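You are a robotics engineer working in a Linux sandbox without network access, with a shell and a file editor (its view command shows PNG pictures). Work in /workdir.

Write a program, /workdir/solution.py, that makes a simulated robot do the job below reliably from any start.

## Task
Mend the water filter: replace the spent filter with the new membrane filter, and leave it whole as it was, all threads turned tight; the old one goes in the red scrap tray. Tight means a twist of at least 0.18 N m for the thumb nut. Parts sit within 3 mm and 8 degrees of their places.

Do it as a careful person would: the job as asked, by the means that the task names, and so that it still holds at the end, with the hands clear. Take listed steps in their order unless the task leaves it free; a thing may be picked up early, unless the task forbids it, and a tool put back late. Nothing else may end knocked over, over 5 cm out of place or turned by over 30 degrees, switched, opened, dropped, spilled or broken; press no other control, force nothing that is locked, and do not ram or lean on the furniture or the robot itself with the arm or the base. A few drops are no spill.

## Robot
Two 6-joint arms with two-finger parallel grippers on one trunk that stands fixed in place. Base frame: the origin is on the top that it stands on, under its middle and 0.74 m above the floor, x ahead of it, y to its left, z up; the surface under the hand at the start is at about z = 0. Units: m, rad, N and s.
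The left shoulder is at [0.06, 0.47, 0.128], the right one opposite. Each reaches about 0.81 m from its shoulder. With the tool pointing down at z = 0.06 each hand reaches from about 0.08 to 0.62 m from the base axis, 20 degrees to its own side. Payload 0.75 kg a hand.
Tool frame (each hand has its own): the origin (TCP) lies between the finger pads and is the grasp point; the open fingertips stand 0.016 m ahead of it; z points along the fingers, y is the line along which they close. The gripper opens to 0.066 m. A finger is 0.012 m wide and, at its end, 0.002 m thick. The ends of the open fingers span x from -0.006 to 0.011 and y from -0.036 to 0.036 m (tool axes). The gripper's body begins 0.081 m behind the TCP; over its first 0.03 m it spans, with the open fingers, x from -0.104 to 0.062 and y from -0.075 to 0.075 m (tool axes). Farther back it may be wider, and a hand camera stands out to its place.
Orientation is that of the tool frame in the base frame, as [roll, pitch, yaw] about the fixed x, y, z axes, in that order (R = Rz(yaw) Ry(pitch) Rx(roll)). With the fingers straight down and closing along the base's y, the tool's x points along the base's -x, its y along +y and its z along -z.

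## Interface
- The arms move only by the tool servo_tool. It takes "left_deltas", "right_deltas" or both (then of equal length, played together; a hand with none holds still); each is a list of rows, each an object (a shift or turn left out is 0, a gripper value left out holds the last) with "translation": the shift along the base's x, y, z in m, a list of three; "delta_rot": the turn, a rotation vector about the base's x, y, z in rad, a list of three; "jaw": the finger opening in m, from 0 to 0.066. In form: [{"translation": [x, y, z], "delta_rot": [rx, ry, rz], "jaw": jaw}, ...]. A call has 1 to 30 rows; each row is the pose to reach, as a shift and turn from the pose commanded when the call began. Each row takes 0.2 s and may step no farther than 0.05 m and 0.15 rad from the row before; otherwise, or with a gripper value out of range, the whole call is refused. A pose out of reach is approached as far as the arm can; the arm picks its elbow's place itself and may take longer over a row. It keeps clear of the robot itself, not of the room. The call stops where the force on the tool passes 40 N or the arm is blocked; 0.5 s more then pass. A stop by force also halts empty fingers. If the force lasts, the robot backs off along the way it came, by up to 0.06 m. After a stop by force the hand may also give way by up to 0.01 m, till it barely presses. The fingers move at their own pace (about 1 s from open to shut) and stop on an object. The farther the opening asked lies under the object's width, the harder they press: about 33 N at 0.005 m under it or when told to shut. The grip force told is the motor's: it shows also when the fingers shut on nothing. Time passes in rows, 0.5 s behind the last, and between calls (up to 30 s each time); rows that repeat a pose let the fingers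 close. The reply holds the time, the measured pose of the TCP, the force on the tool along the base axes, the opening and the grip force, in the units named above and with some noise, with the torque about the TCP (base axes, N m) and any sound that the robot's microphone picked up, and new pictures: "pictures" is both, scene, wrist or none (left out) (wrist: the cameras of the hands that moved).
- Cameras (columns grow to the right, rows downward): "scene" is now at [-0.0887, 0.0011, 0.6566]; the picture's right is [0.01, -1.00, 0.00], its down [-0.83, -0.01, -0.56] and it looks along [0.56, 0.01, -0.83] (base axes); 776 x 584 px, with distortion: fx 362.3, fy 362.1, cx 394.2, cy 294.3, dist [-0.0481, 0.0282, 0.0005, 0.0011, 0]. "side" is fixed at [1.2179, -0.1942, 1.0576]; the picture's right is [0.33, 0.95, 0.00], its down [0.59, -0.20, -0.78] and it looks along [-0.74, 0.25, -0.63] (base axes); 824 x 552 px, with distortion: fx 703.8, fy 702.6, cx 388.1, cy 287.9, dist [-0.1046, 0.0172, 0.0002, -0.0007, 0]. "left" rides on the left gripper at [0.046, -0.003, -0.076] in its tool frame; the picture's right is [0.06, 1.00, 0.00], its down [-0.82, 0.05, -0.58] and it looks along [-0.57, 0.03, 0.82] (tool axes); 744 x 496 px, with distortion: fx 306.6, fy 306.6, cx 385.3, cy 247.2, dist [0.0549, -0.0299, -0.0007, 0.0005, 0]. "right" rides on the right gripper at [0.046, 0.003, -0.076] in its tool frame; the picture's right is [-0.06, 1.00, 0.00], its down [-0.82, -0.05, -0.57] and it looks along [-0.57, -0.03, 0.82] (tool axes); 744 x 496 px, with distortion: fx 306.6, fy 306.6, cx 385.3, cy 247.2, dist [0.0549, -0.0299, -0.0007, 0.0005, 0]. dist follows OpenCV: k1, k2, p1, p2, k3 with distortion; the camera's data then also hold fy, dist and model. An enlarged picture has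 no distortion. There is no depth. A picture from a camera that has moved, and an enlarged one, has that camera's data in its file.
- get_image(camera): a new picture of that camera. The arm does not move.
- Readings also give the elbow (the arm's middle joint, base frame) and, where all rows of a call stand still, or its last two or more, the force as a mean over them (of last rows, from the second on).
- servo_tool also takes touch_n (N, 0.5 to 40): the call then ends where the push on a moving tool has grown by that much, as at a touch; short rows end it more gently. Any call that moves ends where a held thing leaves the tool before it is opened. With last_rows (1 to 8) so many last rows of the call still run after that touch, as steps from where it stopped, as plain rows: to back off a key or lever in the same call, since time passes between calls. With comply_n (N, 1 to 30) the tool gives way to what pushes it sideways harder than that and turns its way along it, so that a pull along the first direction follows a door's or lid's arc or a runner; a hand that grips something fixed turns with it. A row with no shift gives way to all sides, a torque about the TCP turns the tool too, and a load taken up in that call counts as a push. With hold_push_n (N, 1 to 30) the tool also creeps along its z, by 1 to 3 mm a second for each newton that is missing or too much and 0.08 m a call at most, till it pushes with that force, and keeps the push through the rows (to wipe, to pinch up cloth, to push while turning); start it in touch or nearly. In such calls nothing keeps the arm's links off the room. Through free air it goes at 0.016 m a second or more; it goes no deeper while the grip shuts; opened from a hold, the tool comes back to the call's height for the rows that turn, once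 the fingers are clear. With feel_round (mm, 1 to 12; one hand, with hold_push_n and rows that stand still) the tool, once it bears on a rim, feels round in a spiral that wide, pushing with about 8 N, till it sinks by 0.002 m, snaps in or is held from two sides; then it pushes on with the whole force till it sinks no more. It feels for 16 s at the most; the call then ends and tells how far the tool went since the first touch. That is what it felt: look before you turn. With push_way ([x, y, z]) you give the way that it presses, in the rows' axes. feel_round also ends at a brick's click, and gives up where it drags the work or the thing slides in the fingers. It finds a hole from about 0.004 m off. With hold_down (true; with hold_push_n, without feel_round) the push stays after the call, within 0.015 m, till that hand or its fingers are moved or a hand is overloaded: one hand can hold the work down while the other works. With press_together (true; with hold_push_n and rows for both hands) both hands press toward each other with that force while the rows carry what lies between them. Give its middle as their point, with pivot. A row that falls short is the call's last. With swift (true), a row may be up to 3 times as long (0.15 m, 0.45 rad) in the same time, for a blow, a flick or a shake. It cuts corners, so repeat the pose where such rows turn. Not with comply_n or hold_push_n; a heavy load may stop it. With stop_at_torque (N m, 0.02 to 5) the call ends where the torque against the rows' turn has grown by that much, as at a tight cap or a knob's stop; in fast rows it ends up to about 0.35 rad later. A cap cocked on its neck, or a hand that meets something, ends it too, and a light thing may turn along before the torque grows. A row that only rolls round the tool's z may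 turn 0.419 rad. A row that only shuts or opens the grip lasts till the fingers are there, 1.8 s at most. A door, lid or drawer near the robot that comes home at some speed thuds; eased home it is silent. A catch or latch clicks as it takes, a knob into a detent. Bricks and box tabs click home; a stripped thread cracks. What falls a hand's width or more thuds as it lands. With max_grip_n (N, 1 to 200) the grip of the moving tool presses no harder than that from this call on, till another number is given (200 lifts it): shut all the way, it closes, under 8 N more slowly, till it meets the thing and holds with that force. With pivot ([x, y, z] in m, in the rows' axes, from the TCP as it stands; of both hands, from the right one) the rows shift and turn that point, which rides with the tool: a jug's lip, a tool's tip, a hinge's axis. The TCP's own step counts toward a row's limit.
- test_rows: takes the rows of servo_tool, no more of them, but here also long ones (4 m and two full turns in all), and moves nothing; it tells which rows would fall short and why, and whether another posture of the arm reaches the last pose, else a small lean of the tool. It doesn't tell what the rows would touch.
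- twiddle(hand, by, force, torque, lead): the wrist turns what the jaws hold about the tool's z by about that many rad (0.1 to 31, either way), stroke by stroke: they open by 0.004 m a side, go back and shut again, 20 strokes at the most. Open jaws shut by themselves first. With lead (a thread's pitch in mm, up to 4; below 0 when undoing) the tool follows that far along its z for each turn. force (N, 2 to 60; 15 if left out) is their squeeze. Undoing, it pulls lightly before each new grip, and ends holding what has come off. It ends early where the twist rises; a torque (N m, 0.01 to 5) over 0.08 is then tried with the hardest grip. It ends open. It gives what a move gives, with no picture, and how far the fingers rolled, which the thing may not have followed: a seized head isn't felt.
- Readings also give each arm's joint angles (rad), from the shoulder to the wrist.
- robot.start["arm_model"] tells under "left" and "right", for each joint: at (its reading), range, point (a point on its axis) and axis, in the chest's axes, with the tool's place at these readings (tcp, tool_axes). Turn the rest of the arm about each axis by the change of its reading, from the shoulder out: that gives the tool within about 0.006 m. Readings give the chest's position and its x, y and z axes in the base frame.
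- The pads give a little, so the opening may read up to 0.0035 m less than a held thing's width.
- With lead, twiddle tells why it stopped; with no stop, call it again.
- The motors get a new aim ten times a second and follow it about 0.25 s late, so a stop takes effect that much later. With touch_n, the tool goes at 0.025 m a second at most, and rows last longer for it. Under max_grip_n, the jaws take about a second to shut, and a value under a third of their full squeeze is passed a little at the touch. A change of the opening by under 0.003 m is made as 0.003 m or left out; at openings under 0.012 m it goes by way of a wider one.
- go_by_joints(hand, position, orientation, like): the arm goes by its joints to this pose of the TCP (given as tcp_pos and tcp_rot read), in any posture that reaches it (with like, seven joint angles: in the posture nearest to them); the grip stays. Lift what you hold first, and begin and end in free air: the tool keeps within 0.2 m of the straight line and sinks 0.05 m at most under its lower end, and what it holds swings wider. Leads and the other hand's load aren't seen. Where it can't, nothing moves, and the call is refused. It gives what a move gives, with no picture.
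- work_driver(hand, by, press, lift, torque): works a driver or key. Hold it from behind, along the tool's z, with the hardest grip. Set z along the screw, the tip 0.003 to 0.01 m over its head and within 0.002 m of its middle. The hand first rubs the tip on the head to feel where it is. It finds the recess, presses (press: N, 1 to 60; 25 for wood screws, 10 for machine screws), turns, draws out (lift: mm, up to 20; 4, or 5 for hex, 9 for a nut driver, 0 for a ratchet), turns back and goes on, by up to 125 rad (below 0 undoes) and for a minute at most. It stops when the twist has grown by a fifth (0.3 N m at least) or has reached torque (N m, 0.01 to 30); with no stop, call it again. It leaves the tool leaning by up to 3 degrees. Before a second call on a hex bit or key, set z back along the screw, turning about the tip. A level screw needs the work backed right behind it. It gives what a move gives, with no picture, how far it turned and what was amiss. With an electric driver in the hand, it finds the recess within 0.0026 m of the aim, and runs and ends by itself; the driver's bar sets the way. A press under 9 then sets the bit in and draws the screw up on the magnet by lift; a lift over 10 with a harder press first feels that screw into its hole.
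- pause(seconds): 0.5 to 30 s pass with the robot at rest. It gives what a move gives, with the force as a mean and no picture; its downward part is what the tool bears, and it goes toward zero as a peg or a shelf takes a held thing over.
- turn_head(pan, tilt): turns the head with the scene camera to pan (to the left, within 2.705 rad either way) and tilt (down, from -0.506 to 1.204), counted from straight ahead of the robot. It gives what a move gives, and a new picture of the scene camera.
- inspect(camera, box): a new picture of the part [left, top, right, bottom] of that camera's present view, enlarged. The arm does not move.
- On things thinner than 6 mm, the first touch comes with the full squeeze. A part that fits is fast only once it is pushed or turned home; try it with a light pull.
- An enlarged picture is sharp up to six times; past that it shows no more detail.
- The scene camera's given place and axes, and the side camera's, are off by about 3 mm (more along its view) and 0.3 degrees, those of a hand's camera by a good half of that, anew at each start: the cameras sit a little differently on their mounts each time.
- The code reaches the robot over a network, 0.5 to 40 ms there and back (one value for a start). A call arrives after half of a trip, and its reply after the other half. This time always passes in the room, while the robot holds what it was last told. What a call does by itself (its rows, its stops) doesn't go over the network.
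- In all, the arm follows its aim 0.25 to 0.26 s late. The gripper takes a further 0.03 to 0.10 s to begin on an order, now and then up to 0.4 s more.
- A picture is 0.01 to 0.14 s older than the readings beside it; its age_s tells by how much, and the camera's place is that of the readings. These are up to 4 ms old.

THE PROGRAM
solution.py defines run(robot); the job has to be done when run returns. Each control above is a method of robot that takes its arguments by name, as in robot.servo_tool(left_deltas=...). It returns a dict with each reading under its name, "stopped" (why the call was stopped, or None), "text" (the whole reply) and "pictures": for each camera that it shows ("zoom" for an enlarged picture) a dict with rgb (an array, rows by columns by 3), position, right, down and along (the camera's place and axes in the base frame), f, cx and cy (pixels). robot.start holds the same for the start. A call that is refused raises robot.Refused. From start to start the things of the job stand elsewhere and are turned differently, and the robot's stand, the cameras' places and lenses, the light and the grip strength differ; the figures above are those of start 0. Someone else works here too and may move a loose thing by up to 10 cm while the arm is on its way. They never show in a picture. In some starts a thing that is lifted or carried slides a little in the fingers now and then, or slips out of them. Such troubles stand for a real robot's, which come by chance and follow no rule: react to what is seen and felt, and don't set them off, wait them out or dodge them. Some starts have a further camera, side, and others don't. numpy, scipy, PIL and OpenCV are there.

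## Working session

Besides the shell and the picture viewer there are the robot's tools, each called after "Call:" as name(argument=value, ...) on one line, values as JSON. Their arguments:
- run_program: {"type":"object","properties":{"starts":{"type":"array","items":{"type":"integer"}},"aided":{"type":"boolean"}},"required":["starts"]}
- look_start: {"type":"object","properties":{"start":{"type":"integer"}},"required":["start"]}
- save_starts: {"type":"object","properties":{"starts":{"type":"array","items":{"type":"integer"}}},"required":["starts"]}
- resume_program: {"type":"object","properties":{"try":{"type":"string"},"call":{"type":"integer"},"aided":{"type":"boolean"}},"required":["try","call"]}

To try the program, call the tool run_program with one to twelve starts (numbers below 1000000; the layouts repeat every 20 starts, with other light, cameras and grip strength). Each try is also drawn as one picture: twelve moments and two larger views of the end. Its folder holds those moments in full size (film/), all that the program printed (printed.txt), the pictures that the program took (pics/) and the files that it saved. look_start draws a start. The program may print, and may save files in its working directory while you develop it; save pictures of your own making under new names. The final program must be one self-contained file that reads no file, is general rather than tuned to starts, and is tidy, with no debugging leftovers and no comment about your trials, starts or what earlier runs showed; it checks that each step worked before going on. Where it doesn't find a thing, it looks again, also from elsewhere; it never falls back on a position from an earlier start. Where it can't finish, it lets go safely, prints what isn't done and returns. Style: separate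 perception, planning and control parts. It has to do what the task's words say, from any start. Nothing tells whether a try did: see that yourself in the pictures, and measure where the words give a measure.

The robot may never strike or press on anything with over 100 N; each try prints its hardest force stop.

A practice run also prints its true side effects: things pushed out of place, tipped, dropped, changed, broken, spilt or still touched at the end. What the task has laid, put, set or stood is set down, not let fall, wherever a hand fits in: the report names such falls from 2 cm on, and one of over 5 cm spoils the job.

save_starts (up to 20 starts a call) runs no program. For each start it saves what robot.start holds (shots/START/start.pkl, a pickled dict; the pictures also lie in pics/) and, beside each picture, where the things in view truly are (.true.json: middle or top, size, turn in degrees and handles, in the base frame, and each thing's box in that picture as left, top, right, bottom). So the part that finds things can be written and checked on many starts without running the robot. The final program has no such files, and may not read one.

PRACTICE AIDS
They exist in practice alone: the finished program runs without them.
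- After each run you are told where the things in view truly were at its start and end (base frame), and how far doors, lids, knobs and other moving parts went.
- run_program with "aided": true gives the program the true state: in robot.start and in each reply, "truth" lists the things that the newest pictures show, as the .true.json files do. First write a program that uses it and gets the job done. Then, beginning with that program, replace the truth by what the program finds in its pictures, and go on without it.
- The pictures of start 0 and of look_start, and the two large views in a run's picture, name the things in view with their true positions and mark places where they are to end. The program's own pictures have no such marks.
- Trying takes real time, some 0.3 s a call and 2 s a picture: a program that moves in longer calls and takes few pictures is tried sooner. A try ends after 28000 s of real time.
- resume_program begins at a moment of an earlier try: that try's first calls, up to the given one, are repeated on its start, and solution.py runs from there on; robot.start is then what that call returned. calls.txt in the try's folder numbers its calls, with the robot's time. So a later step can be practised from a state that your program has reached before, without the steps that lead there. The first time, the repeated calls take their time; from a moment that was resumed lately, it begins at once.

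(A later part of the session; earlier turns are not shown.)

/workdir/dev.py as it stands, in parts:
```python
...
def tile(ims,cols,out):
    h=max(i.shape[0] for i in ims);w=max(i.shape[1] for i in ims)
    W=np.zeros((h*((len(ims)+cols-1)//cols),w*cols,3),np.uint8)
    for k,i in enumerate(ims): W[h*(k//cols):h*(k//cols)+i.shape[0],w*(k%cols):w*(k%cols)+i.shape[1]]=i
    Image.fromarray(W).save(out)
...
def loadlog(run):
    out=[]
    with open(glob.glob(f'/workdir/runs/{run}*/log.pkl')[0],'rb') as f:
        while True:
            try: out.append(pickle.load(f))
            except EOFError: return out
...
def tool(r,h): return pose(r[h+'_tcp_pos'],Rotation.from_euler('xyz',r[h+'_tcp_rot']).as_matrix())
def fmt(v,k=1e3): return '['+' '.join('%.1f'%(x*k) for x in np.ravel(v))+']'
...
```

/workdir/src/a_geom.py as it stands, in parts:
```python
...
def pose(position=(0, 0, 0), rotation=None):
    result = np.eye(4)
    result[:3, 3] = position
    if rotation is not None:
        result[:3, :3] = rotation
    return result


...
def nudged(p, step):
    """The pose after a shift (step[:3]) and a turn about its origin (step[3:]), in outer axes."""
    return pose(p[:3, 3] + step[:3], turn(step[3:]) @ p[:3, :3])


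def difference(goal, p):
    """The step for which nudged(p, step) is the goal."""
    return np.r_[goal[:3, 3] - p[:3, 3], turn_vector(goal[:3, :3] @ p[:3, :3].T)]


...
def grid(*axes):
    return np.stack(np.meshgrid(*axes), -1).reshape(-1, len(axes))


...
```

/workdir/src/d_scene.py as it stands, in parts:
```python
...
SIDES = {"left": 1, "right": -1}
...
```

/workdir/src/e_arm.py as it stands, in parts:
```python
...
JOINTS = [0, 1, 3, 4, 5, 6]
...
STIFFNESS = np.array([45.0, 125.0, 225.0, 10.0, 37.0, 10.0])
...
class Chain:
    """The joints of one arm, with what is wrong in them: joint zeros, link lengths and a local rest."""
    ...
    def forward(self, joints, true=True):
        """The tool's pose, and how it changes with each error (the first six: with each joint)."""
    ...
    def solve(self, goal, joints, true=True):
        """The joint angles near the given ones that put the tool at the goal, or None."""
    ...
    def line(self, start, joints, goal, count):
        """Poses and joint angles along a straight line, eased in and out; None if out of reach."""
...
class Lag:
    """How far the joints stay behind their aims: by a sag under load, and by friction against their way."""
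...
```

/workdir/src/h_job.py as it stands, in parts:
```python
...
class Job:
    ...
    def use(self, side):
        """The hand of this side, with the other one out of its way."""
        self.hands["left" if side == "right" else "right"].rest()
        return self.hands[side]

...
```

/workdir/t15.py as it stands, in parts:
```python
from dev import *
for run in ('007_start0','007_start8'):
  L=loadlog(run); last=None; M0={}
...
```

```bash
cd /workdir && cat > t16.py <<'EOF'
from dev import *
import sys
def series(run):
    L=loadlog(run); st=L[0][4]
    chest=pose(st['chest position'],np.array(st['chest axes']).T)
    K={h:Chain(st['arm_model'][h],chest,g) for h,g in SIDES.items()}
    q={h:np.array(st[h+'_joint angles'])[JOINTS] for h in K}; aim={h:None for h in K}
    def meas(r,h):
        T=tool(r,h); j=np.array(r[h+'_joint angles'])[JOINTS]
        t,s=K[h].forward(j); w=np.r_[1,1,1,.15,.15,.15]; s=s[:,:6]*w[:,None]
        return j+np.linalg.solve(s.T@s+.05**2*np.eye(6),s.T@(difference(T,t)*w))
    out=[]
    for n,tag,name,kw,r in L[1:]:
        if name=='go_by_joints':
            h=kw['hand']; aim[h]=K[h].solve(pose(kw['position'],Rotation.from_euler('xyz',kw['orientation']).as_matrix()),q[h]); q[h]=meas(r,h)
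        if name=='servo_tool':
            h='left' if kw.get('left_deltas') else 'right'
            T0=K[h].forward(aim[h])[0]; a=aim[h]; aims=[a]
            for row in kw[h+'_deltas']:
                a=K[h].solve(nudged(T0,np.r_[row['translation'],row['delta_rot']]),a); aims.append(a)
            new=meas(r,h)
            out.append(dict(n=n,h=h,aims=np.array(aims),q0=q[h],q1=new,lever=K[h].forward(new)[1][2,:6],w=r[h+'_grip_width'],F=r[h+'_force'],kw=kw,stopped=r.get('stopped')))
            q[h]=new; aim[h]=new if r.get('stopped') else a
    return out
if __name__=='__main__':
    for d in series(sys.argv[1])[:int(sys.argv[2])]:
        a=d['aims'][-1]; lag=a-d['q1']-Lag.SAG*d['lever']
        print('%3d %s rows %2d w%.3f'%(d['n'],d['h'][0],len(d['aims'])-1,d['w']),'daim',fmt((a-d['aims'][0])[:5]).ljust(36),'dq',fmt((d['q1']-d['q0'])[:5]).ljust(36),'lag',fmt(lag[:5]).ljust(30),'lev %.2f %.2f'%tuple(d['lever'][1:3]))
EOF
export OMP_NUM_THREADS=1; python3 t16.py 007_start0 75
```

```text
  4 l rows 13 w0.066 daim [-517.1 -805.2 956.9 -10.2 -188.4]   dq [-505.9 -806.7 954.7 -14.4 -195.4]   lag [-10.8 -8.9 5.5 3.5 1.5]       lev -0.21 -0.30
  8 r rows 13 w0.066 daim [-514.9 -910.9 1130.9 -68.1 -258.9]  dq [-513.9 -913.1 1122.2 -66.0 -264.2]  lag [-1.4 -9.1 9.1 -2.3 3.7]       lev -0.21 -0.30
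 12 r rows 22 w0.031 daim [495.4 959.2 -882.1 -3.1 -65.9]      dq [494.8 946.5 -867.2 -7.8 -64.9]      lag [-0.8 17.1 -5.7 2.4 2.7]       lev -0.49 -0.30
 14 r rows  4 w0.031 daim [-1.0 -36.3 86.9 2.2 -72.0]          dq [-0.5 0.5 66.7 1.3 -60.2]            lag [-1.3 -19.6 14.6 3.3 -9.1]     lev -0.49 -0.30
 16 r rows  2 w0.031 daim [0.5 5.8 -12.8 -2.0 9.5]             dq [-0.1 -0.3 -0.1 -0.0 0.4]            lag [-0.7 -13.5 1.8 1.3 -0.0]      lev -0.49 -0.30
 17 r rows  2 w0.031 daim [0.5 -0.5 0.7 -0.1 -1.8]             dq [0.4 -1.0 0.7 -1.0 -1.1]             lag [-0.6 -12.9 1.9 2.2 -0.6]      lev -0.49 -0.30
 18 r rows  2 w0.031 daim [0.4 -0.5 0.7 -1.0 -1.1]             dq [0.1 -0.4 0.4 0.0 0.2]               lag [-0.2 -13.0 2.2 1.2 -1.9]      lev -0.49 -0.30
 19 r rows  2 w0.031 daim [0.1 -0.2 0.4 0.0 0.2]               dq [0.0 -0.2 -0.4 -0.0 0.3]             lag [-0.2 -13.0 2.9 1.2 -2.1]      lev -0.49 -0.30
 20 r rows  2 w0.031 daim [0.0 0.2 -0.4 -0.0 0.3]              dq [-0.4 -1.0 0.5 1.0 -0.9]             lag [0.2 -11.8 2.1 0.2 -0.8]       lev -0.49 -0.30
 21 r rows  5 w0.031 daim [-3.0 -13.7 118.4 3.6 -105.5]        dq [-0.7 -1.0 104.7 0.1 -96.2]          lag [-2.1 -24.4 15.8 3.7 -10.1]    lev -0.49 -0.30
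 22 r rows  2 w0.031 daim [1.9 4.4 -12.0 -2.5 15.1]            dq [-0.1 -1.7 1.6 0.4 5.5]              lag [-0.1 -18.4 2.2 0.8 -0.6]      lev -0.49 -0.30
 23 r rows  2 w0.031 daim [-0.1 -6.2 1.6 0.4 -10.6]            dq [-0.1 -4.9 -0.1 -1.4 -9.2]           lag [-0.0 -19.5 3.9 2.6 -1.9]      lev -0.49 -0.30
 24 r rows  2 w0.031 daim [-0.1 -2.1 -0.1 2.6 9.1]             dq [-0.1 -0.5 -1.3 1.1 7.0]             lag [-0.0 -21.2 5.1 4.1 0.2]       lev -0.49 -0.30
 25 r rows  2 w0.031 daim [-0.1 0.8 -1.3 0.3 -2.6]             dq [-0.4 -0.6 -0.2 1.0 2.9]             lag [0.2 -19.9 4.0 3.4 -5.3]       lev -0.49 -0.30
 26 r rows  2 w0.031 daim [-0.4 0.1 -0.2 -2.2 -3.5]            dq [0.9 -0.7 0.3 -1.4 -0.5]             lag [-1.0 -19.1 3.6 2.6 -8.2]      lev -0.49 -0.30
 27 r rows  2 w0.031 daim [0.9 -0.2 0.3 -1.4 -0.3]             dq [-0.4 -1.0 0.5 1.0 -0.9]             lag [0.2 -18.2 3.3 0.2 -7.6]       lev -0.49 -0.30
 28 r rows  1 w0.031 daim [-0.4 17.6 0.5 1.0 5.2]              dq [-0.1 0.2 4.1 0.0 -4.5]              lag [-0.1 -0.8 -0.3 1.2 2.1]       lev -0.49 -0.30
 29 r rows  1 w0.011 daim [0.0 0.0 0.0 0.0 0.0]                dq [0.3 -0.6 1.9 -0.1 -1.1]             lag [-0.4 -0.2 -2.2 1.3 3.2]       lev -0.49 -0.30
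 30 r rows  3 w0.011 daim [0.2 -32.4 0.7 -0.2 -5.4]            dq [1.1 -8.7 -0.9 -1.8 -0.0]            lag [-1.2 -23.9 -0.6 2.9 -2.2]     lev -0.49 -0.31
 31 r rows  3 w0.011 daim [1.1 -20.2 -4.9 -2.2 -0.2]           dq [0.1 -21.3 -1.6 -1.3 -1.2]           lag [-0.2 -22.8 -3.8 2.0 -1.3]     lev -0.48 -0.31
 32 r rows  4 w0.011 daim [-2.8 83.7 -137.7 4.0 130.1]         dq [-0.5 38.3 -124.1 4.4 121.5]         lag [-2.5 22.5 -17.6 1.7 7.4]      lev -0.48 -0.30
 34 r rows 19 w0.011 daim [18.5 -714.2 1404.5 -4.3 -702.2]     dq [17.2 -686.7 1379.2 -3.3 -695.9]     lag [-1.1 -16.5 7.0 0.6 1.1]       lev -0.25 -0.26
 36 r rows  6 w0.011 daim [5.1 135.8 59.9 8.0 -160.5]          dq [4.6 108.2 57.5 4.0 -152.6]          lag [-0.6 11.2 8.8 4.6 -6.9]       lev -0.25 -0.23
 38 r rows  2 w0.011 daim [0.7 -34.5 -11.4 -1.0 9.0]           dq [-0.5 -6.8 0.0 1.6 -1.8]             lag [0.6 -16.5 -2.6 2.0 4.0]       lev -0.25 -0.23
 39 r rows  3 w0.011 daim [-1.0 37.9 4.2 -0.3 -3.3]            dq [2.3 10.7 -0.6 -3.1 -2.8]            lag [-2.7 10.7 2.2 4.8 3.5]        lev -0.25 -0.23
 40 r rows  3 w0.011 daim [2.3 10.7 -0.6 -3.0 -3.0]            dq [0.0 6.2 1.1 -0.5 -3.5]              lag [-0.4 15.1 0.5 2.4 4.1]        lev -0.25 -0.23
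 41 r rows  1 w0.011 daim [0.0 -15.7 -1.9 -0.7 -3.2]           dq [-0.2 0.4 -0.0 -0.2 -0.4]            lag [-0.2 -1.0 -1.4 2.0 1.3]       lev -0.25 -0.23
 42 r rows  1 w0.031 daim [0.0 0.0 0.0 0.0 0.0]                dq [0.3 -0.1 0.1 0.1 0.0]               lag [-0.5 -0.9 -1.5 1.9 1.2]       lev -0.25 -0.23
 43 r rows  5 w0.031 daim [0.1 -122.6 -84.6 -0.1 186.4]        dq [5.1 -111.7 -74.1 0.4 183.6]         lag [-5.5 -11.9 -11.4 1.3 4.1]     lev -0.25 -0.26
 46 r rows 23 w0.031 daim [-507.1 -231.5 -539.9 0.0 785.7]     dq [-509.3 -261.3 -538.5 2.1 784.5]     lag [-3.3 15.7 -12.2 -0.7 5.3]     lev -0.21 -0.29
 47 l rows 23 w0.031 daim [499.7 980.9 -923.1 -1.2 -50.4]      dq [489.1 961.4 -903.0 0.3 -56.7]       lag [-0.2 24.4 -14.5 2.0 7.8]      lev -0.49 -0.30
 49 l rows  4 w0.031 daim [-8.4 -24.3 67.2 -0.6 -69.0]         dq [-8.6 0.5 51.6 1.6 -59.5]            lag [-0.1 -0.2 1.1 -0.2 -1.7]      lev -0.49 -0.30
 51 l rows  2 w0.031 daim [6.0 22.0 -5.6 0.5 9.5]              dq [1.5 0.8 -0.3 0.7 1.8]               lag [4.3 21.0 -4.2 -0.5 6.0]       lev -0.49 -0.30
 52 l rows  2 w0.031 daim [-4.7 10.1 0.2 6.4 -11.0]            dq [0.4 6.1 1.4 1.4 -6.3]               lag [-0.8 25.1 -5.4 4.4 1.4]       lev -0.50 -0.30
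 53 l rows  5 w0.031 daim [4.9 -38.9 112.9 -7.9 -94.5]         dq [3.4 0.9 107.5 -1.0 -92.4]           lag [0.8 -14.7 -0.1 -2.5 -0.7]     lev -0.50 -0.30
 54 l rows  2 w0.031 daim [-1.2 -0.7 -4.2 -4.2 2.7]            dq [0.3 -0.4 -0.2 -0.7 0.1]             lag [-0.8 -15.0 -4.0 -5.9 1.9]     lev -0.50 -0.30
 55 l rows  2 w0.031 daim [0.3 0.1 -0.2 -0.7 0.1]              dq [-0.5 -1.6 1.3 -2.4 0.6]             lag [0.1 -13.2 -5.6 -4.1 1.5]      lev -0.50 -0.30
 56 l rows  2 w0.031 daim [-0.5 -6.0 1.3 0.0 -4.6]             dq [0.7 0.2 -7.1 -6.9 3.8]              lag [-1.2 -19.4 2.8 2.8 -6.9]      lev -0.50 -0.30
 57 l rows  2 w0.031 daim [0.7 4.2 -7.0 3.3 7.8]               dq [-0.3 -1.0 1.1 5.5 -0.5]             lag [-0.1 -14.3 -5.4 0.6 1.4]      lev -0.50 -0.30
 58 l rows  2 w0.031 daim [-0.3 -0.6 1.1 -0.1 -0.5]            dq [-0.0 0.0 -1.3 -0.0 1.2]             lag [-0.5 -14.9 -2.9 0.5 -0.3]     lev -0.50 -0.30
 59 l rows  2 w0.031 daim [-0.0 0.8 -1.3 -0.0 1.2]             dq [-0.6 -0.1 -1.1 0.5 0.0]             lag [0.1 -14.0 -3.1 0.0 0.9]       lev -0.50 -0.30
 60 l rows  1 w0.031 daim [-0.6 21.4 -1.1 0.5 0.0]             dq [0.2 -0.5 0.6 -0.5 -2.6]             lag [-0.6 7.9 -4.8 1.0 3.5]        lev -0.50 -0.30
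 61 l rows  1 w0.011 daim [0.0 0.0 0.0 0.0 0.0]                dq [1.3 0.2 -2.5 6.7 7.0]               lag [-1.9 7.7 -2.3 -5.7 -3.6]      lev -0.50 -0.30
 62 l rows  3 w0.011 daim [1.5 -32.3 -7.2 7.1 4.7]             dq [0.3 -4.4 -13.7 -0.2 9.2]            lag [-0.8 -20.2 4.2 1.7 -8.0]      lev -0.50 -0.31
 63 l rows  5 w0.011 daim [0.3 67.2 -148.4 -1.2 132.8]         dq [-0.1 26.8 -134.3 -1.1 121.2]        lag [-0.4 20.1 -10.0 1.6 3.5]      lev -0.50 -0.30
 65 l rows 19 w0.011 daim [386.0 -595.4 1331.6 3.1 -747.4]     dq [381.4 -572.0 1317.0 1.1 -743.0]     lag [4.2 -13.1 3.9 3.7 -0.8]       lev -0.30 -0.26
 67 l rows  6 w0.011 daim [1.4 110.3 67.8 2.8 -157.3]          dq [2.3 81.2 65.2 1.5 -153.2]           lag [3.3 16.0 6.0 4.9 -4.9]        lev -0.30 -0.23
 69 l rows  2 w0.011 daim [3.5 7.7 -14.8 -4.1 20.1]            dq [2.8 6.8 -0.0 -0.7 9.6]              lag [4.0 16.8 -8.8 1.6 5.6]        lev -0.29 -0.23
 70 l rows  2 w0.011 daim [-4.0 -36.6 6.3 0.6 -14.7]           dq [-3.5 -2.8 -0.7 3.3 -5.3]            lag [3.5 -16.9 -1.8 -1.1 -3.8]     lev -0.29 -0.23
 71 l rows  3 w0.011 daim [-3.5 40.7 2.3 2.6 4.1]              dq [-2.0 9.0 -0.2 2.0 -1.6]             lag [2.0 14.7 0.7 -0.5 2.0]        lev -0.29 -0.23
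 72 l rows  3 w0.011 daim [-2.0 9.1 -0.2 2.0 -1.7]             dq [0.8 5.2 0.3 -0.9 -0.2]              lag [-0.8 18.6 0.1 2.4 0.4]        lev -0.29 -0.22
 73 l rows  1 w0.011 daim [0.8 -17.9 -2.6 -0.2 0.2]            dq [-0.8 -0.1 0.1 2.1 0.4]              lag [0.7 0.7 -2.6 0.1 0.3]         lev -0.29 -0.22
 74 l rows  1 w0.031 daim [0.0 0.0 0.0 0.0 0.0]                dq [0.5 0.4 -1.8 -0.2 3.0]              lag [0.3 0.4 -0.8 0.3 -2.7]        lev -0.29 -0.22
 75 l rows  5 w0.031 daim [-0.3 -116.3 -73.5 -0.5 172.8]       dq [-1.1 -106.8 -64.3 2.1 163.5]        lag [1.1 -9.1 -9.5 -2.3 6.6]       lev -0.29 -0.26
 78 l rows 23 w0.045 daim [-499.7 285.5 -852.5 -11.0 567.7]    dq [-499.5 268.7 -857.7 -12.0 574.8]    lag [0.9 14.0 -3.5 -1.2 -0.6]      lev -0.42 -0.30
 80 l rows  4 w0.045 daim [6.3 -30.6 105.2 1.1 -100.6]         dq [2.4 -0.3 93.3 -0.3 -96.1]           lag [4.8 -16.3 8.5 0.2 -5.1]       lev -0.42 -0.30
 82 l rows  2 w0.045 daim [-4.3 17.7 -8.8 5.9 12.7]            dq [0.3 -0.1 -0.0 2.8 7.7]              lag [0.1 1.4 -0.4 3.3 -0.2]        lev -0.42 -0.30
 83 l rows  4 w0.045 daim [4.4 0.5 58.5 -6.8 -66.5]            dq [2.7 -0.4 49.2 -3.3 -61.8]           lag [1.8 2.4 9.0 -0.1 -5.0]        lev -0.42 -0.30
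 84 l rows  2 w0.045 daim [-1.1 17.1 -8.4 -2.9 10.8]           dq [0.1 3.2 0.2 -2.9 5.7]               lag [0.6 16.3 0.3 -0.2 0.2]        lev -0.42 -0.30
 85 l rows 11 w0.045 daim [0.1 -14.3 0.2 1.3 -2.0]             dq [0.5 -0.8 1.1 0.4 -3.2]              lag [0.2 2.7 -0.5 0.8 1.3]         lev -0.42 -0.30
 87 l rows  1 w0.045 daim [6.1 3.1 -3.4 2.6 -3.8]              dq [1.2 0.8 -1.8 5.5 0.4]               lag [5.1 5.0 -2.1 -2.1 -2.8]       lev -0.42 -0.30
 88 l rows  1 w0.029 daim [0.0 0.0 0.0 0.0 0.0]                dq [0.1 0.5 -0.3 -8.5 3.0]              lag [5.1 4.5 -1.8 6.4 -5.8]        lev -0.42 -0.30
 89 l rows 16 w0.029 daim [-4.3 -26.8 -1.6 -6.2 4.1]           dq [-1.2 -1.8 -1.8 1.0 1.3]             lag [2.0 -20.5 -1.6 -0.8 -3.0]     lev -0.42 -0.30
 90 l rows  3 w0.029 daim [-1.2 -8.5 -4.5 0.6 1.2]             dq [-0.2 -1.0 1.0 0.5 -1.5]             lag [0.9 -28.0 -7.1 -0.7 -0.3]     lev -0.42 -0.30
 91 l rows  1 w0.029 daim [-0.2 30.0 7.6 1.8 -1.6]             dq [-0.8 0.3 -0.1 1.8 0.2]              lag [1.6 1.6 0.7 -0.6 -2.1]        lev -0.42 -0.30
 92 l rows  1 w0.046 daim [0.0 0.0 0.0 0.0 0.0]                dq [1.1 -0.0 0.0 -1.9 -0.4]             lag [0.5 1.7 0.6 1.3 -1.6]         lev -0.42 -0.30
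 93 l rows 16 w0.046 daim [0.2 0.3 -0.1 -0.1 -0.2]             dq [0.4 -0.0 -0.2 -0.4 -0.3]            lag [0.4 2.0 0.8 1.6 -1.5]         lev -0.42 -0.30
 95 l rows  2 w0.046 daim [5.7 19.0 -5.1 1.9 -0.2]             dq [2.2 5.2 0.6 3.1 -0.4]               lag [3.8 15.7 -5.0 0.4 -1.3]       lev -0.42 -0.30
 96 l rows  2 w0.046 daim [-3.1 -33.4 5.5 9.2 -10.3]           dq [0.6 -4.2 -0.3 4.0 -10.0]            lag [0.2 -13.4 0.9 5.6 -1.6]       lev -0.42 -0.31
 97 l rows  2 w0.046 daim [0.6 14.6 -0.3 0.9 9.5]              dq [0.1 -0.9 1.5 5.2 0.2]               lag [0.7 2.1 -0.9 1.3 7.7]         lev -0.42 -0.31
 98 l rows  2 w0.046 daim [0.1 -0.9 1.5 -5.3 -1.9]             dq [0.1 -0.2 0.6 -7.0 1.6]              lag [0.7 1.4 -0.0 3.0 4.3]         lev -0.42 -0.30
 99 l rows  2 w0.046 daim [0.1 -0.2 0.6 4.4 -3.4]              dq [0.2 0.8 -1.1 0.7 1.8]               lag [0.5 0.4 1.6 6.7 -1.0]         lev -0.42 -0.30
100 l rows  1 w0.046 daim [0.2 0.8 -1.1 -4.1 1.8]              dq [0.2 -0.1 -0.2 0.0 0.5]              lag [0.6 1.3 0.8 2.6 0.3]          lev -0.42 -0.30
101 l rows  1 w0.029 daim [0.0 0.0 0.0 0.0 0.0]                dq [-4.2 -0.3 1.4 -4.5 2.4]             lag [4.8 1.6 -0.6 7.1 -2.1]        lev -0.42 -0.30
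102 l rows 16 w0.029 daim [-4.1 -24.8 -2.8 -5.3 3.0]           dq [-0.7 -3.2 -0.5 2.7 -0.9]            lag [1.4 -20.0 -2.9 -0.8 1.8]      lev -0.42 -0.30
```

```bash
cd /workdir && cat > t17.py <<'EOF'
from t16 import *
import matplotlib; matplotlib.use('Agg'); import matplotlib.pyplot as plt
fig,ax=plt.subplots(4,5,figsize=(22,14))
for r,run in enumerate(('007_start0','007_start1','007_start4','007_start8')):
    S=series(run)
    for j in range(5):
        for h,mk in (('left','o'),('right','x')):
            X=[];Y=[];C=[]
            for d in S:
                if d['h']!=h or d['stopped']: continue
                a=d['aims']; dq=(d['q1']-d['q0'])[j]
                if abs(dq)<.003 or d['w']<0.03 and len(a)<5 or np.abs(a[-1]-a[0])[5]>2: continue
                X.append(-d['lever'][1]); Y.append(1e3*(a[-1]-d['q1']-Lag.SAG*d['lever'])[j]); 
                da=np.diff(a[:,j]); da=da[np.abs(da)>5e-4]
                C.append(np.sign(da[-1])*np.log10(abs(dq)*1e3) if len(da) else 0)
            ax[r,j].scatter(C,Y,c=X,marker=mk,cmap='jet',vmin=.2,vmax=.5); ax[r,j].grid(True); ax[r,j].set_title(f'{run} j{j}')
plt.tight_layout(); plt.savefig('v/lag7.png',dpi=70)
EOF
export OMP_NUM_THREADS=1; python3 t17.py
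```

```text
Traceback (most recent call last):
  File "/workdir/t17.py", line 2, in <module>
    import matplotlib; matplotlib.use('Agg'); import matplotlib.pyplot as plt
    ^^^^^^^^^^^^^^^^^
ModuleNotFoundError: No module named 'matplotlib'
```

View /workdir/v/lag7.png

```text
The path /workdir/v/lag7.png does not exist. Please provide a valid path.
```

```bash
cd /workdir && cat > plot.py <<'EOF'
import numpy as np, cv2
def panel(series,xr,yr,title='',size=(300,220),xt=None,yt=None):
    im=np.full((size[1],size[0],3),255,np.uint8)
    P=lambda x,y:(int((x-xr[0])/(xr[1]-xr[0])*size[0]),int(size[1]-(y-yr[0])/(yr[1]-yr[0])*size[1]))
    for x in (xt if xt is not None else np.linspace(*xr,5)):
        cv2.line(im,P(x,yr[0]),P(x,yr[1]),(220,220,220)); cv2.putText(im,'%g'%x,(P(x,0)[0]+2,size[1]-3),0,.35,(0,0,0))
    for y in (yt if yt is not None else np.linspace(*yr,5)):
        cv2.line(im,P(xr[0],y),P(xr[1],y),(220,220,220)); cv2.putText(im,'%g'%y,(2,P(0,y)[1]-2),0,.35,(0,0,0))
    for X,Y,C,mk in series:
        C=[C]*len(X) if isinstance(C,tuple) else [tuple(int(v) for v in cv2.applyColorMap(np.uint8([[np.clip(c,0,1)*255]]),cv2.COLORMAP_JET)[0,0][::-1]) for c in C]
        for k,(x,y,c) in enumerate(zip(X,Y,C)):
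            if mk=='o': cv2.circle(im,P(x,y),2,c,-1)
            elif mk=='x': cv2.drawMarker(im,P(x,y),c,cv2.MARKER_TILTED_CROSS,6)
            elif k: cv2.line(im,P(X[k-1],Y[k-1]),P(x,y),c)
    cv2.putText(im,title,(30,12),0,.4,(0,0,0)); cv2.rectangle(im,(0,0),(size[0]-1,size[1]-1),(0,0,0))
    return im
EOF
cat > t17.py <<'EOF'
from t16 import *
from plot import panel
ims=[]
for r,run in enumerate(('007_start0','007_start1','007_start4','007_start8')):
    S=series(run)
    for j in range(5):
        ser=[]
        for h,mk in (('left','o'),('right','x')):
            X=[];Y=[];C=[]
            for d in S:
                if d['h']!=h or d['stopped']: continue
                a=d['aims']; dq=(d['q1']-d['q0'])[j]
                if abs(dq)<.003 or d['w']<0.03 and len(a)<5 or np.abs(a[-1]-a[0])[5]>2: continue
                X.append((-d['lever'][1]-.2)/.3); Y.append(1e3*(a[-1]-d['q1']-Lag.SAG*d['lever'])[j]); 
                da=np.diff(a[:,j]); da=da[np.abs(da)>5e-4]
                C.append(np.sign(da[-1])*np.log10(abs(dq)*1e3) if len(da) else 0)
            ser.append((C,Y,X,mk))
        ims.append(panel(ser,(-3.5,3.5),(-30,30),f'{run} j{j}',xt=range(-3,4),yt=range(-20,30,10)))
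tile(ims,5,'v/lag7.png')
EOF
export OMP_NUM_THREADS=1; python3 t17.py
```

```text
(no output)
```

View /workdir/v/lag7.png

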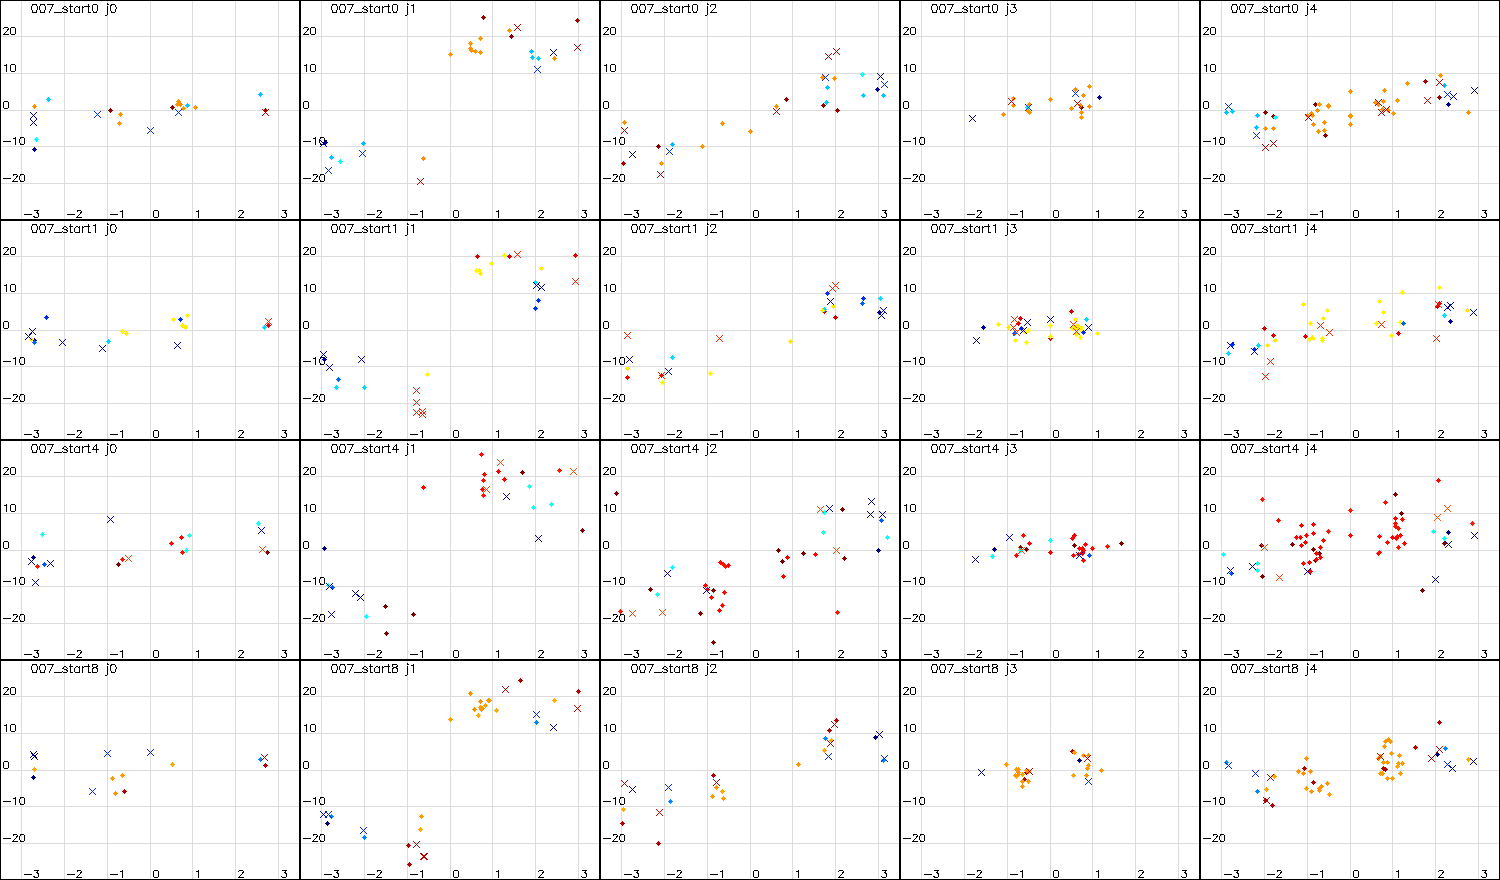

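```bash
cd /workdir && sed -i "s/w=r\[h+'_grip_width'\],/w=r[h+'_grip_width'],tau=K[h].forward(new)[1][:,:6].T@np.r_[r[h+'_force'],r[h+'_torque']],J=K[h].forward(new)[1][:,:6],raw=np.array(r[h+'_joint angles'])[JOINTS],/" t16.py && cat > t18.py <<'EOF'
from t16 import *
S=series(sys.argv[1])
for d in S[:int(sys.argv[2])]:
    a=d['aims'][-1]; lag=a-d['q1']-Lag.SAG*d['lever']; t=-d['tau']/STIFFNESS
    print('%3d %s rows %2d'%(d['n'],d['h'][0],len(d['aims'])-1),'dq',fmt((d['q1']-d['q0'])[:5]).ljust(36),'lag',fmt(lag[:5]).ljust(30),'tau/k',fmt(t[:5]).ljust(30),'diff',fmt((lag-t)[:5]).ljust(28),fmt(d['J'][:3]@(lag-t)))
EOF
export OMP_NUM_THREADS=1; python3 t18.py 007_start0 66
```

```text
  4 l rows 13 dq [-505.9 -806.7 954.7 -14.4 -195.4]   lag [-10.8 -8.9 5.5 3.5 1.5]       tau/k [-3.5 1.3 13.5 -10.6 46.2]     diff [-7.3 -10.2 -8.1 14.2 -44.8] [6.3 -5.2 4.8]
  8 r rows 13 dq [-513.9 -913.1 1122.2 -66.0 -264.2]  lag [-1.4 -9.1 9.1 -2.3 3.7]       tau/k [-8.1 0.7 14.7 -15.6 57.3]     diff [6.6 -9.9 -5.6 13.3 -53.6]   [6.4 8.3 4.0]
 12 r rows 22 dq [494.8 946.5 -867.2 -7.8 -64.9]      lag [-0.8 17.1 -5.7 2.4 2.7]       tau/k [20.1 -20.4 -25.1 13.4 -104.7] diff [-20.9 37.5 19.4 -10.9 107.4] [-0.2 -24.0 -24.4]
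 14 r rows  4 dq [-0.5 0.5 66.7 1.3 -60.2]            lag [-1.3 -19.6 14.6 3.3 -9.1]     tau/k [-11.6 11.6 23.9 -0.2 110.4]   diff [10.4 -31.2 -9.4 3.5 -119.5] [6.9 22.6 18.4]
 16 r rows  2 dq [-0.1 -0.3 -0.1 -0.0 0.4]            lag [-0.7 -13.5 1.8 1.3 -0.0]      tau/k [4.7 -13.7 -1.6 8.7 20.3]      diff [-5.4 0.3 3.5 -7.4 -20.4]    [5.3 0.9 -1.0]
 17 r rows  2 dq [0.4 -1.0 0.7 -1.0 -1.1]             lag [-0.6 -12.9 1.9 2.2 -0.6]      tau/k [-10.4 -11.9 -1.8 -18.3 16.1]  diff [9.8 -1.1 3.7 20.5 -16.7]    [-6.1 6.9 -0.8]
 18 r rows  2 dq [0.1 -0.4 0.4 0.0 0.2]               lag [-0.2 -13.0 2.2 1.2 -1.9]      tau/k [6.8 -11.2 -0.4 15.0 22.6]     diff [-7.0 -1.7 2.6 -13.8 -24.5]  [7.5 0.5 0.4]
 19 r rows  2 dq [0.0 -0.2 -0.4 -0.0 0.3]             lag [-0.2 -13.0 2.9 1.2 -2.1]      tau/k [2.6 -10.2 -0.9 5.4 17.2]      diff [-2.7 -2.8 3.8 -4.2 -19.3]   [3.4 1.4 0.4]
 20 r rows  2 dq [-0.4 -1.0 0.5 1.0 -0.9]             lag [0.2 -11.8 2.1 0.2 -0.8]       tau/k [-7.7 -13.5 -0.9 -11.3 24.2]   diff [7.9 1.6 2.9 11.5 -25.1]     [-2.8 7.2 -1.7]
 21 r rows  5 dq [-0.7 -1.0 104.7 0.1 -96.2]          lag [-2.1 -24.4 15.8 3.7 -10.1]    tau/k [-14.2 8.3 23.2 1.9 105.1]     diff [12.1 -32.8 -7.4 1.8 -115.2] [6.3 22.9 18.5]
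 22 r rows  2 dq [-0.1 -1.7 1.6 0.4 5.5]              lag [-0.1 -18.4 2.2 0.8 -0.6]      tau/k [2.4 -12.2 1.6 7.3 35.6]       diff [-2.4 -6.2 0.7 -6.5 -36.2]   [5.6 4.5 3.0]
 23 r rows  2 dq [-0.1 -4.9 -0.1 -1.4 -9.2]           lag [-0.0 -19.5 3.9 2.6 -1.9]      tau/k [-6.5 -3.3 11.6 -4.1 70.6]     diff [6.5 -16.2 -7.7 6.7 -72.6]   [3.9 15.3 10.5]
 24 r rows  2 dq [-0.1 -0.5 -1.3 1.1 7.0]             lag [-0.0 -21.2 5.1 4.1 0.2]       tau/k [-3.1 -2.2 15.7 14.7 92.5]     diff [3.0 -19.1 -10.6 -10.6 -92.3] [10.5 16.4 13.0]
 25 r rows  2 dq [-0.4 -0.6 -0.2 1.0 2.9]             lag [0.2 -19.9 4.0 3.4 -5.3]       tau/k [-1.5 -21.8 -8.1 -6.3 1.4]     diff [1.8 1.9 12.1 9.7 -6.7]      [-2.8 0.7 -4.7]
 26 r rows  2 dq [0.9 -0.7 0.3 -1.4 -0.5]             lag [-1.0 -19.1 3.6 2.6 -8.2]      tau/k [-7.1 -6.6 5.3 -14.8 37.5]     diff [6.1 -12.4 -1.7 17.4 -45.7]  [-1.0 10.9 6.5]
 27 r rows  2 dq [-0.4 -1.0 0.5 1.0 -0.9]             lag [0.2 -18.2 3.3 0.2 -7.6]       tau/k [-3.8 -4.1 6.5 -0.6 39.4]      diff [4.1 -14.1 -3.2 0.8 -47.0]   [2.9 9.1 8.0]
 28 r rows  1 dq [-0.1 0.2 4.1 0.0 -4.5]              lag [-0.1 -0.8 -0.3 1.2 2.1]       tau/k [-3.8 13.3 18.6 2.0 71.2]      diff [3.8 -14.1 -18.9 -0.8 -69.1] [7.1 15.2 12.9]
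 29 r rows  1 dq [0.3 -0.6 1.9 -0.1 -1.1]             lag [-0.4 -0.2 -2.2 1.3 3.2]       tau/k [1.1 5.8 10.2 4.4 41.2]        diff [-1.5 -6.1 -12.4 -3.1 -38.0] [6.1 7.6 6.9]
 30 r rows  3 dq [1.1 -8.7 -0.9 -1.8 -0.0]            lag [-1.2 -23.9 -0.6 2.9 -2.2]     tau/k [-18.5 -14.2 1.1 -29.2 32.0]   diff [17.3 -9.7 -1.7 32.1 -34.2]  [-9.2 13.4 4.9]
 31 r rows  3 dq [0.1 -21.3 -1.6 -1.3 -1.2]           lag [-0.2 -22.8 -3.8 2.0 -1.3]     tau/k [-4.4 -22.9 -2.1 -11.7 32.8]   diff [4.2 0.1 -1.7 13.8 -34.1]    [-0.5 8.6 0.6]
 32 r rows  4 dq [-0.5 38.3 -124.1 4.4 121.5]         lag [-2.5 22.5 -17.6 1.7 7.4]      tau/k [-0.1 -20.5 -25.1 -23.0 -100.7] diff [-2.3 43.0 7.5 24.7 108.1]   [-13.1 -14.3 -23.8]
 34 r rows 19 dq [17.2 -686.7 1379.2 -3.3 -695.9]     lag [-1.1 -16.5 7.0 0.6 1.1]       tau/k [-11.1 1.1 15.8 -12.1 52.5]    diff [10.0 -17.6 -8.8 12.7 -51.5] [2.7 14.9 6.7]
 36 r rows  6 dq [4.6 108.2 57.5 4.0 -152.6]          lag [-0.6 11.2 8.8 4.6 -6.9]       tau/k [4.3 12.0 7.6 22.6 -1.2]       diff [-4.9 -0.9 1.2 -18.0 -5.6]   [3.8 -1.2 0.1]
 38 r rows  2 dq [-0.5 -6.8 0.0 1.6 -1.8]             lag [0.6 -16.5 -2.6 2.0 4.0]       tau/k [-7.6 -9.9 2.1 -15.3 31.1]     diff [8.2 -6.7 -4.6 17.4 -27.1]   [-0.4 9.2 2.7]
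 39 r rows  3 dq [2.3 10.7 -0.6 -3.1 -2.8]            lag [-2.7 10.7 2.2 4.8 3.5]        tau/k [5.8 3.8 -1.2 11.4 -8.9]       diff [-8.6 6.9 3.4 -6.5 12.4]     [0.6 -5.5 -2.5]
 40 r rows  3 dq [0.0 6.2 1.1 -0.5 -3.5]              lag [-0.4 15.1 0.5 2.4 4.1]        tau/k [-1.9 11.2 7.9 -2.6 3.8]       diff [1.5 3.9 -7.5 5.0 0.3]       [0.3 2.8 0.7]
 41 r rows  1 dq [-0.2 0.4 -0.0 -0.2 -0.4]            lag [-0.2 -1.0 -1.4 2.0 1.3]       tau/k [0.2 2.2 5.2 7.9 9.9]          diff [-0.4 -3.3 -6.5 -5.9 -8.6]   [3.1 3.6 2.3]
 42 r rows  1 dq [0.3 -0.1 0.1 0.1 0.0]               lag [-0.5 -0.9 -1.5 1.9 1.2]       tau/k [-1.5 -0.2 4.7 8.0 12.0]       diff [1.0 -0.7 -6.2 -6.1 -10.7]   [2.8 3.9 1.6]
 43 r rows  5 dq [5.1 -111.7 -74.1 0.4 183.6]         lag [-5.5 -11.9 -11.4 1.3 4.1]     tau/k [-3.2 -16.2 -9.6 -17.8 5.9]    diff [-2.3 4.3 -1.9 19.1 -1.8]    [-2.0 1.9 -0.8]
 46 r rows 23 dq [-509.3 -261.3 -538.5 2.1 784.5]     lag [-3.3 15.7 -12.2 -0.7 5.3]     tau/k [-5.0 -4.6 -15.7 -28.9 -31.3]  diff [1.7 20.3 3.5 28.1 36.5]     [-6.6 2.9 -5.7]
 47 l rows 23 dq [489.1 961.4 -903.0 0.3 -56.7]       lag [-0.2 24.4 -14.5 2.0 7.8]      tau/k [-4.8 -11.5 -19.0 -15.4 -89.1] diff [4.6 35.9 4.4 17.4 96.9]     [-13.2 11.0 -19.6]
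 49 l rows  4 dq [-8.6 0.5 51.6 1.6 -59.5]            lag [-0.1 -0.2 1.1 -0.2 -1.7]      tau/k [0.7 13.8 17.2 12.7 69.9]      diff [-0.8 -14.0 -16.1 -13.0 -71.6] [10.6 -11.7 12.4]
 51 l rows  2 dq [1.5 0.8 -0.3 0.7 1.8]               lag [4.3 21.0 -4.2 -0.5 6.0]       tau/k [8.0 13.4 5.3 24.3 8.1]        diff [-3.6 7.7 -9.5 -24.8 -2.0]   [7.0 1.4 -0.8]
 52 l rows  2 dq [0.4 6.1 1.4 1.4 -6.3]               lag [-0.8 25.1 -5.4 4.4 1.4]       tau/k [2.0 11.9 3.5 12.4 -7.5]       diff [-2.8 13.2 -9.0 -8.0 8.9]    [2.9 0.9 -3.9]
 53 l rows  5 dq [3.4 0.9 107.5 -1.0 -92.4]           lag [0.8 -14.7 -0.1 -2.5 -0.7]     tau/k [11.4 5.9 17.8 16.5 83.1]      diff [-10.6 -20.6 -17.9 -18.9 -83.8] [17.6 -11.5 16.0]
 54 l rows  2 dq [0.3 -0.4 -0.2 -0.7 0.1]             lag [-0.8 -15.0 -4.0 -5.9 1.9]     tau/k [-1.5 -12.7 1.2 -14.8 34.6]    diff [0.7 -2.2 -5.3 8.9 -32.7]    [2.0 -7.4 2.8]
 55 l rows  2 dq [-0.5 -1.6 1.3 -2.4 0.6]             lag [0.1 -13.2 -5.6 -4.1 1.5]      tau/k [5.8 -19.6 -9.0 -3.4 -8.2]     diff [-5.7 6.4 3.5 -0.7 9.7]      [1.4 3.5 -4.3]
 56 l rows  2 dq [0.7 0.2 -7.1 -6.9 3.8]              lag [-1.2 -19.4 2.8 2.8 -6.9]      tau/k [9.9 -8.9 6.2 12.3 46.4]       diff [-11.1 -10.5 -3.5 -9.5 -53.4] [11.8 -5.3 6.5]
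 57 l rows  2 dq [-0.3 -1.0 1.1 5.5 -0.5]             lag [-0.1 -14.3 -5.4 0.6 1.4]      tau/k [6.4 -20.7 -8.0 17.9 -0.7]     diff [-6.5 6.4 2.6 -17.3 2.1]     [5.4 3.9 -3.9]
 58 l rows  2 dq [-0.0 0.0 -1.3 -0.0 1.2]             lag [-0.5 -14.9 -2.9 0.5 -0.3]     tau/k [-13.5 -18.7 -7.2 -17.9 -0.2]  diff [13.0 3.8 4.3 18.5 -0.1]     [-8.9 -4.8 -3.3]
 59 l rows  2 dq [-0.6 -0.1 -1.1 0.5 0.0]             lag [0.1 -14.0 -3.1 0.0 0.9]       tau/k [-6.5 -17.8 -5.7 -2.1 6.8]     diff [6.6 3.8 2.6 2.2 -6.0]       [-2.7 -2.7 -2.6]
 60 l rows  1 dq [0.2 -0.5 0.6 -0.5 -2.6]             lag [-0.6 7.9 -4.8 1.0 3.5]        tau/k [8.6 -4.0 -4.2 11.8 -15.0]     diff [-9.2 11.9 -0.6 -10.8 18.4]  [4.2 6.0 -5.8]
 61 l rows  1 dq [1.3 0.2 -2.5 6.7 7.0]               lag [-1.9 7.7 -2.3 -5.7 -3.6]      tau/k [-13.1 2.1 -2.9 -12.6 -16.3]   diff [11.1 5.6 0.5 6.9 12.7]      [-7.1 -1.6 -3.0]
 62 l rows  3 dq [0.3 -4.4 -13.7 -0.2 9.2]            lag [-0.8 -20.2 4.2 1.7 -8.0]      tau/k [5.0 -24.3 -10.4 16.1 -7.8]    diff [-5.8 4.1 14.6 -14.4 -0.2]   [3.7 4.9 -6.5]
 63 l rows  5 dq [-0.1 26.8 -134.3 -1.1 121.2]        lag [-0.4 20.1 -10.0 1.6 3.5]      tau/k [11.3 -21.7 -23.3 9.3 -94.8]   diff [-11.7 41.8 13.3 -7.7 98.3]  [-3.0 19.1 -25.0]
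 65 l rows 19 dq [381.4 -572.0 1317.0 1.1 -743.0]     lag [4.2 -13.1 3.9 3.7 -0.8]       tau/k [2.8 1.4 15.3 11.1 48.6]       diff [1.4 -14.4 -11.4 -7.5 -49.4] [3.1 -14.4 7.4]
 67 l rows  6 dq [2.3 81.2 65.2 1.5 -153.2]           lag [3.3 16.0 6.0 4.9 -4.9]        tau/k [2.6 12.7 8.2 8.5 3.9]         diff [0.6 3.3 -2.2 -3.5 -8.8]     [0.7 -2.2 -0.4]
 69 l rows  2 dq [2.8 6.8 -0.0 -0.7 9.6]              lag [4.0 16.8 -8.8 1.6 5.6]        tau/k [-0.1 -3.8 -13.0 -9.8 -36.2]   diff [4.1 20.6 4.2 11.3 41.8]     [-4.7 11.4 -7.1]
 70 l rows  2 dq [-3.5 -2.8 -0.7 3.3 -5.3]            lag [3.5 -16.9 -1.8 -1.1 -3.8]     tau/k [-3.1 -11.7 0.1 -2.0 12.3]     diff [6.5 -5.2 -1.9 0.9 -16.0]    [-1.3 -4.7 2.0]
 71 l rows  3 dq [-2.0 9.0 -0.2 2.0 -1.6]             lag [2.0 14.7 0.7 -0.5 2.0]        tau/k [2.1 3.3 -3.6 1.6 -16.7]       diff [-0.2 11.4 4.3 -2.1 18.7]    [-0.7 6.5 -4.4]
 72 l rows  3 dq [0.8 5.2 0.3 -0.9 -0.2]              lag [-0.8 18.6 0.1 2.4 0.4]        tau/k [3.7 11.5 -2.1 -1.3 -21.4]     diff [-4.5 7.1 2.2 3.7 21.9]      [-0.2 6.0 -2.6]
 73 l rows  1 dq [-0.8 -0.1 0.1 2.1 0.4]              lag [0.7 0.7 -2.6 0.1 0.3]         tau/k [-3.8 -5.1 -4.4 -2.2 -0.8]     diff [4.5 5.9 1.8 2.3 1.0]        [-1.9 1.2 -2.1]
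 74 l rows  1 dq [0.5 0.4 -1.8 -0.2 3.0]              lag [0.3 0.4 -0.8 0.3 -2.7]        tau/k [-1.7 -10.9 -13.2 3.6 -25.8]   diff [2.0 11.3 12.4 -3.3 23.1]    [-1.8 10.5 -6.1]
 75 l rows  5 dq [-1.1 -106.8 -64.3 2.1 163.5]        lag [1.1 -9.1 -9.5 -2.3 6.6]       tau/k [-2.4 -16.5 -6.4 -11.3 13.3]   diff [3.5 7.4 -3.1 9.1 -6.7]      [-2.2 -2.4 -1.4]
 78 l rows 23 dq [-499.5 268.7 -857.7 -12.0 574.8]    lag [0.9 14.0 -3.5 -1.2 -0.6]      tau/k [-5.9 -10.1 -18.1 -4.4 -60.8]  diff [6.8 24.1 14.6 3.2 60.2]     [-10.4 7.7 -14.8]
 80 l rows  4 dq [2.4 -0.3 93.3 -0.3 -96.1]           lag [4.8 -16.3 8.5 0.2 -5.1]       tau/k [-2.0 3.2 18.0 1.7 70.5]       diff [6.7 -19.5 -9.5 -1.5 -75.6]  [7.7 -14.1 11.5]
 82 l rows  2 dq [0.3 -0.1 -0.0 2.8 7.7]              lag [0.1 1.4 -0.4 3.3 -0.2]        tau/k [-1.7 -13.1 -14.6 4.8 -36.1]   diff [1.8 14.5 14.2 -1.5 36.0]    [-6.0 7.1 -10.5]
 83 l rows  4 dq [2.7 -0.4 49.2 -3.3 -61.8]           lag [1.8 2.4 9.0 -0.1 -5.0]        tau/k [-4.8 7.6 9.6 -14.5 23.9]      diff [6.6 -5.2 -0.7 14.4 -28.8]   [-1.0 -7.9 2.5]
 84 l rows  2 dq [0.1 3.2 0.2 -2.9 5.7]               lag [0.6 16.3 0.3 -0.2 0.2]        tau/k [0.8 -2.1 -9.2 6.8 -31.7]      diff [-0.2 18.4 9.5 -6.9 31.9]    [-3.5 6.9 -10.7]
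 85 l rows 11 dq [0.5 -0.8 1.1 0.4 -3.2]              lag [0.2 2.7 -0.5 0.8 1.3]         tau/k [-6.5 -6.1 -6.4 -9.0 -13.3]    diff [6.8 8.8 5.9 9.8 14.7]       [-6.1 0.1 -5.6]
 87 l rows  1 dq [1.2 0.8 -1.8 5.5 0.4]               lag [5.1 5.0 -2.1 -2.1 -2.8]       tau/k [5.3 -9.5 -11.2 22.1 -36.8]    diff [-0.1 14.5 9.1 -24.1 34.0]   [-1.1 9.4 -9.0]
 88 l rows  1 dq [0.1 0.5 -0.3 -8.5 3.0]              lag [5.1 4.5 -1.8 6.4 -5.8]        tau/k [21.2 7.0 -11.7 32.1 -57.9]    diff [-16.1 -2.5 9.9 -25.7 52.1]  [1.6 17.4 -2.1]
 89 l rows 16 dq [-1.2 -1.8 -1.8 1.0 1.3]             lag [2.0 -20.5 -1.6 -0.8 -3.0]     tau/k [-5.0 -6.4 -0.2 -10.3 12.3]    diff [6.9 -14.1 -1.4 9.5 -15.3]   [-2.2 -5.0 6.4]
 90 l rows  3 dq [-0.2 -1.0 1.0 0.5 -1.5]             lag [0.9 -28.0 -7.1 -0.7 -0.3]     tau/k [-5.4 -24.6 -3.5 1.8 22.1]     diff [6.3 -3.5 -3.5 -2.5 -22.4]   [1.4 -5.4 2.6]
 91 l rows  1 dq [-0.8 0.3 -0.1 1.8 0.2]              lag [1.6 1.6 0.7 -0.6 -2.1]        tau/k [-0.8 11.3 12.2 -20.3 25.9]    diff [2.3 -9.7 -11.6 19.7 -28.0]  [0.9 -9.1 7.7]
 92 l rows  1 dq [1.1 -0.0 0.0 -1.9 -0.4]             lag [0.5 1.7 0.6 1.3 -1.6]         tau/k [5.0 -5.2 -3.5 -3.1 -4.8]      diff [-4.5 6.8 4.1 4.4 3.2]       [0.0 1.6 -4.1]
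```

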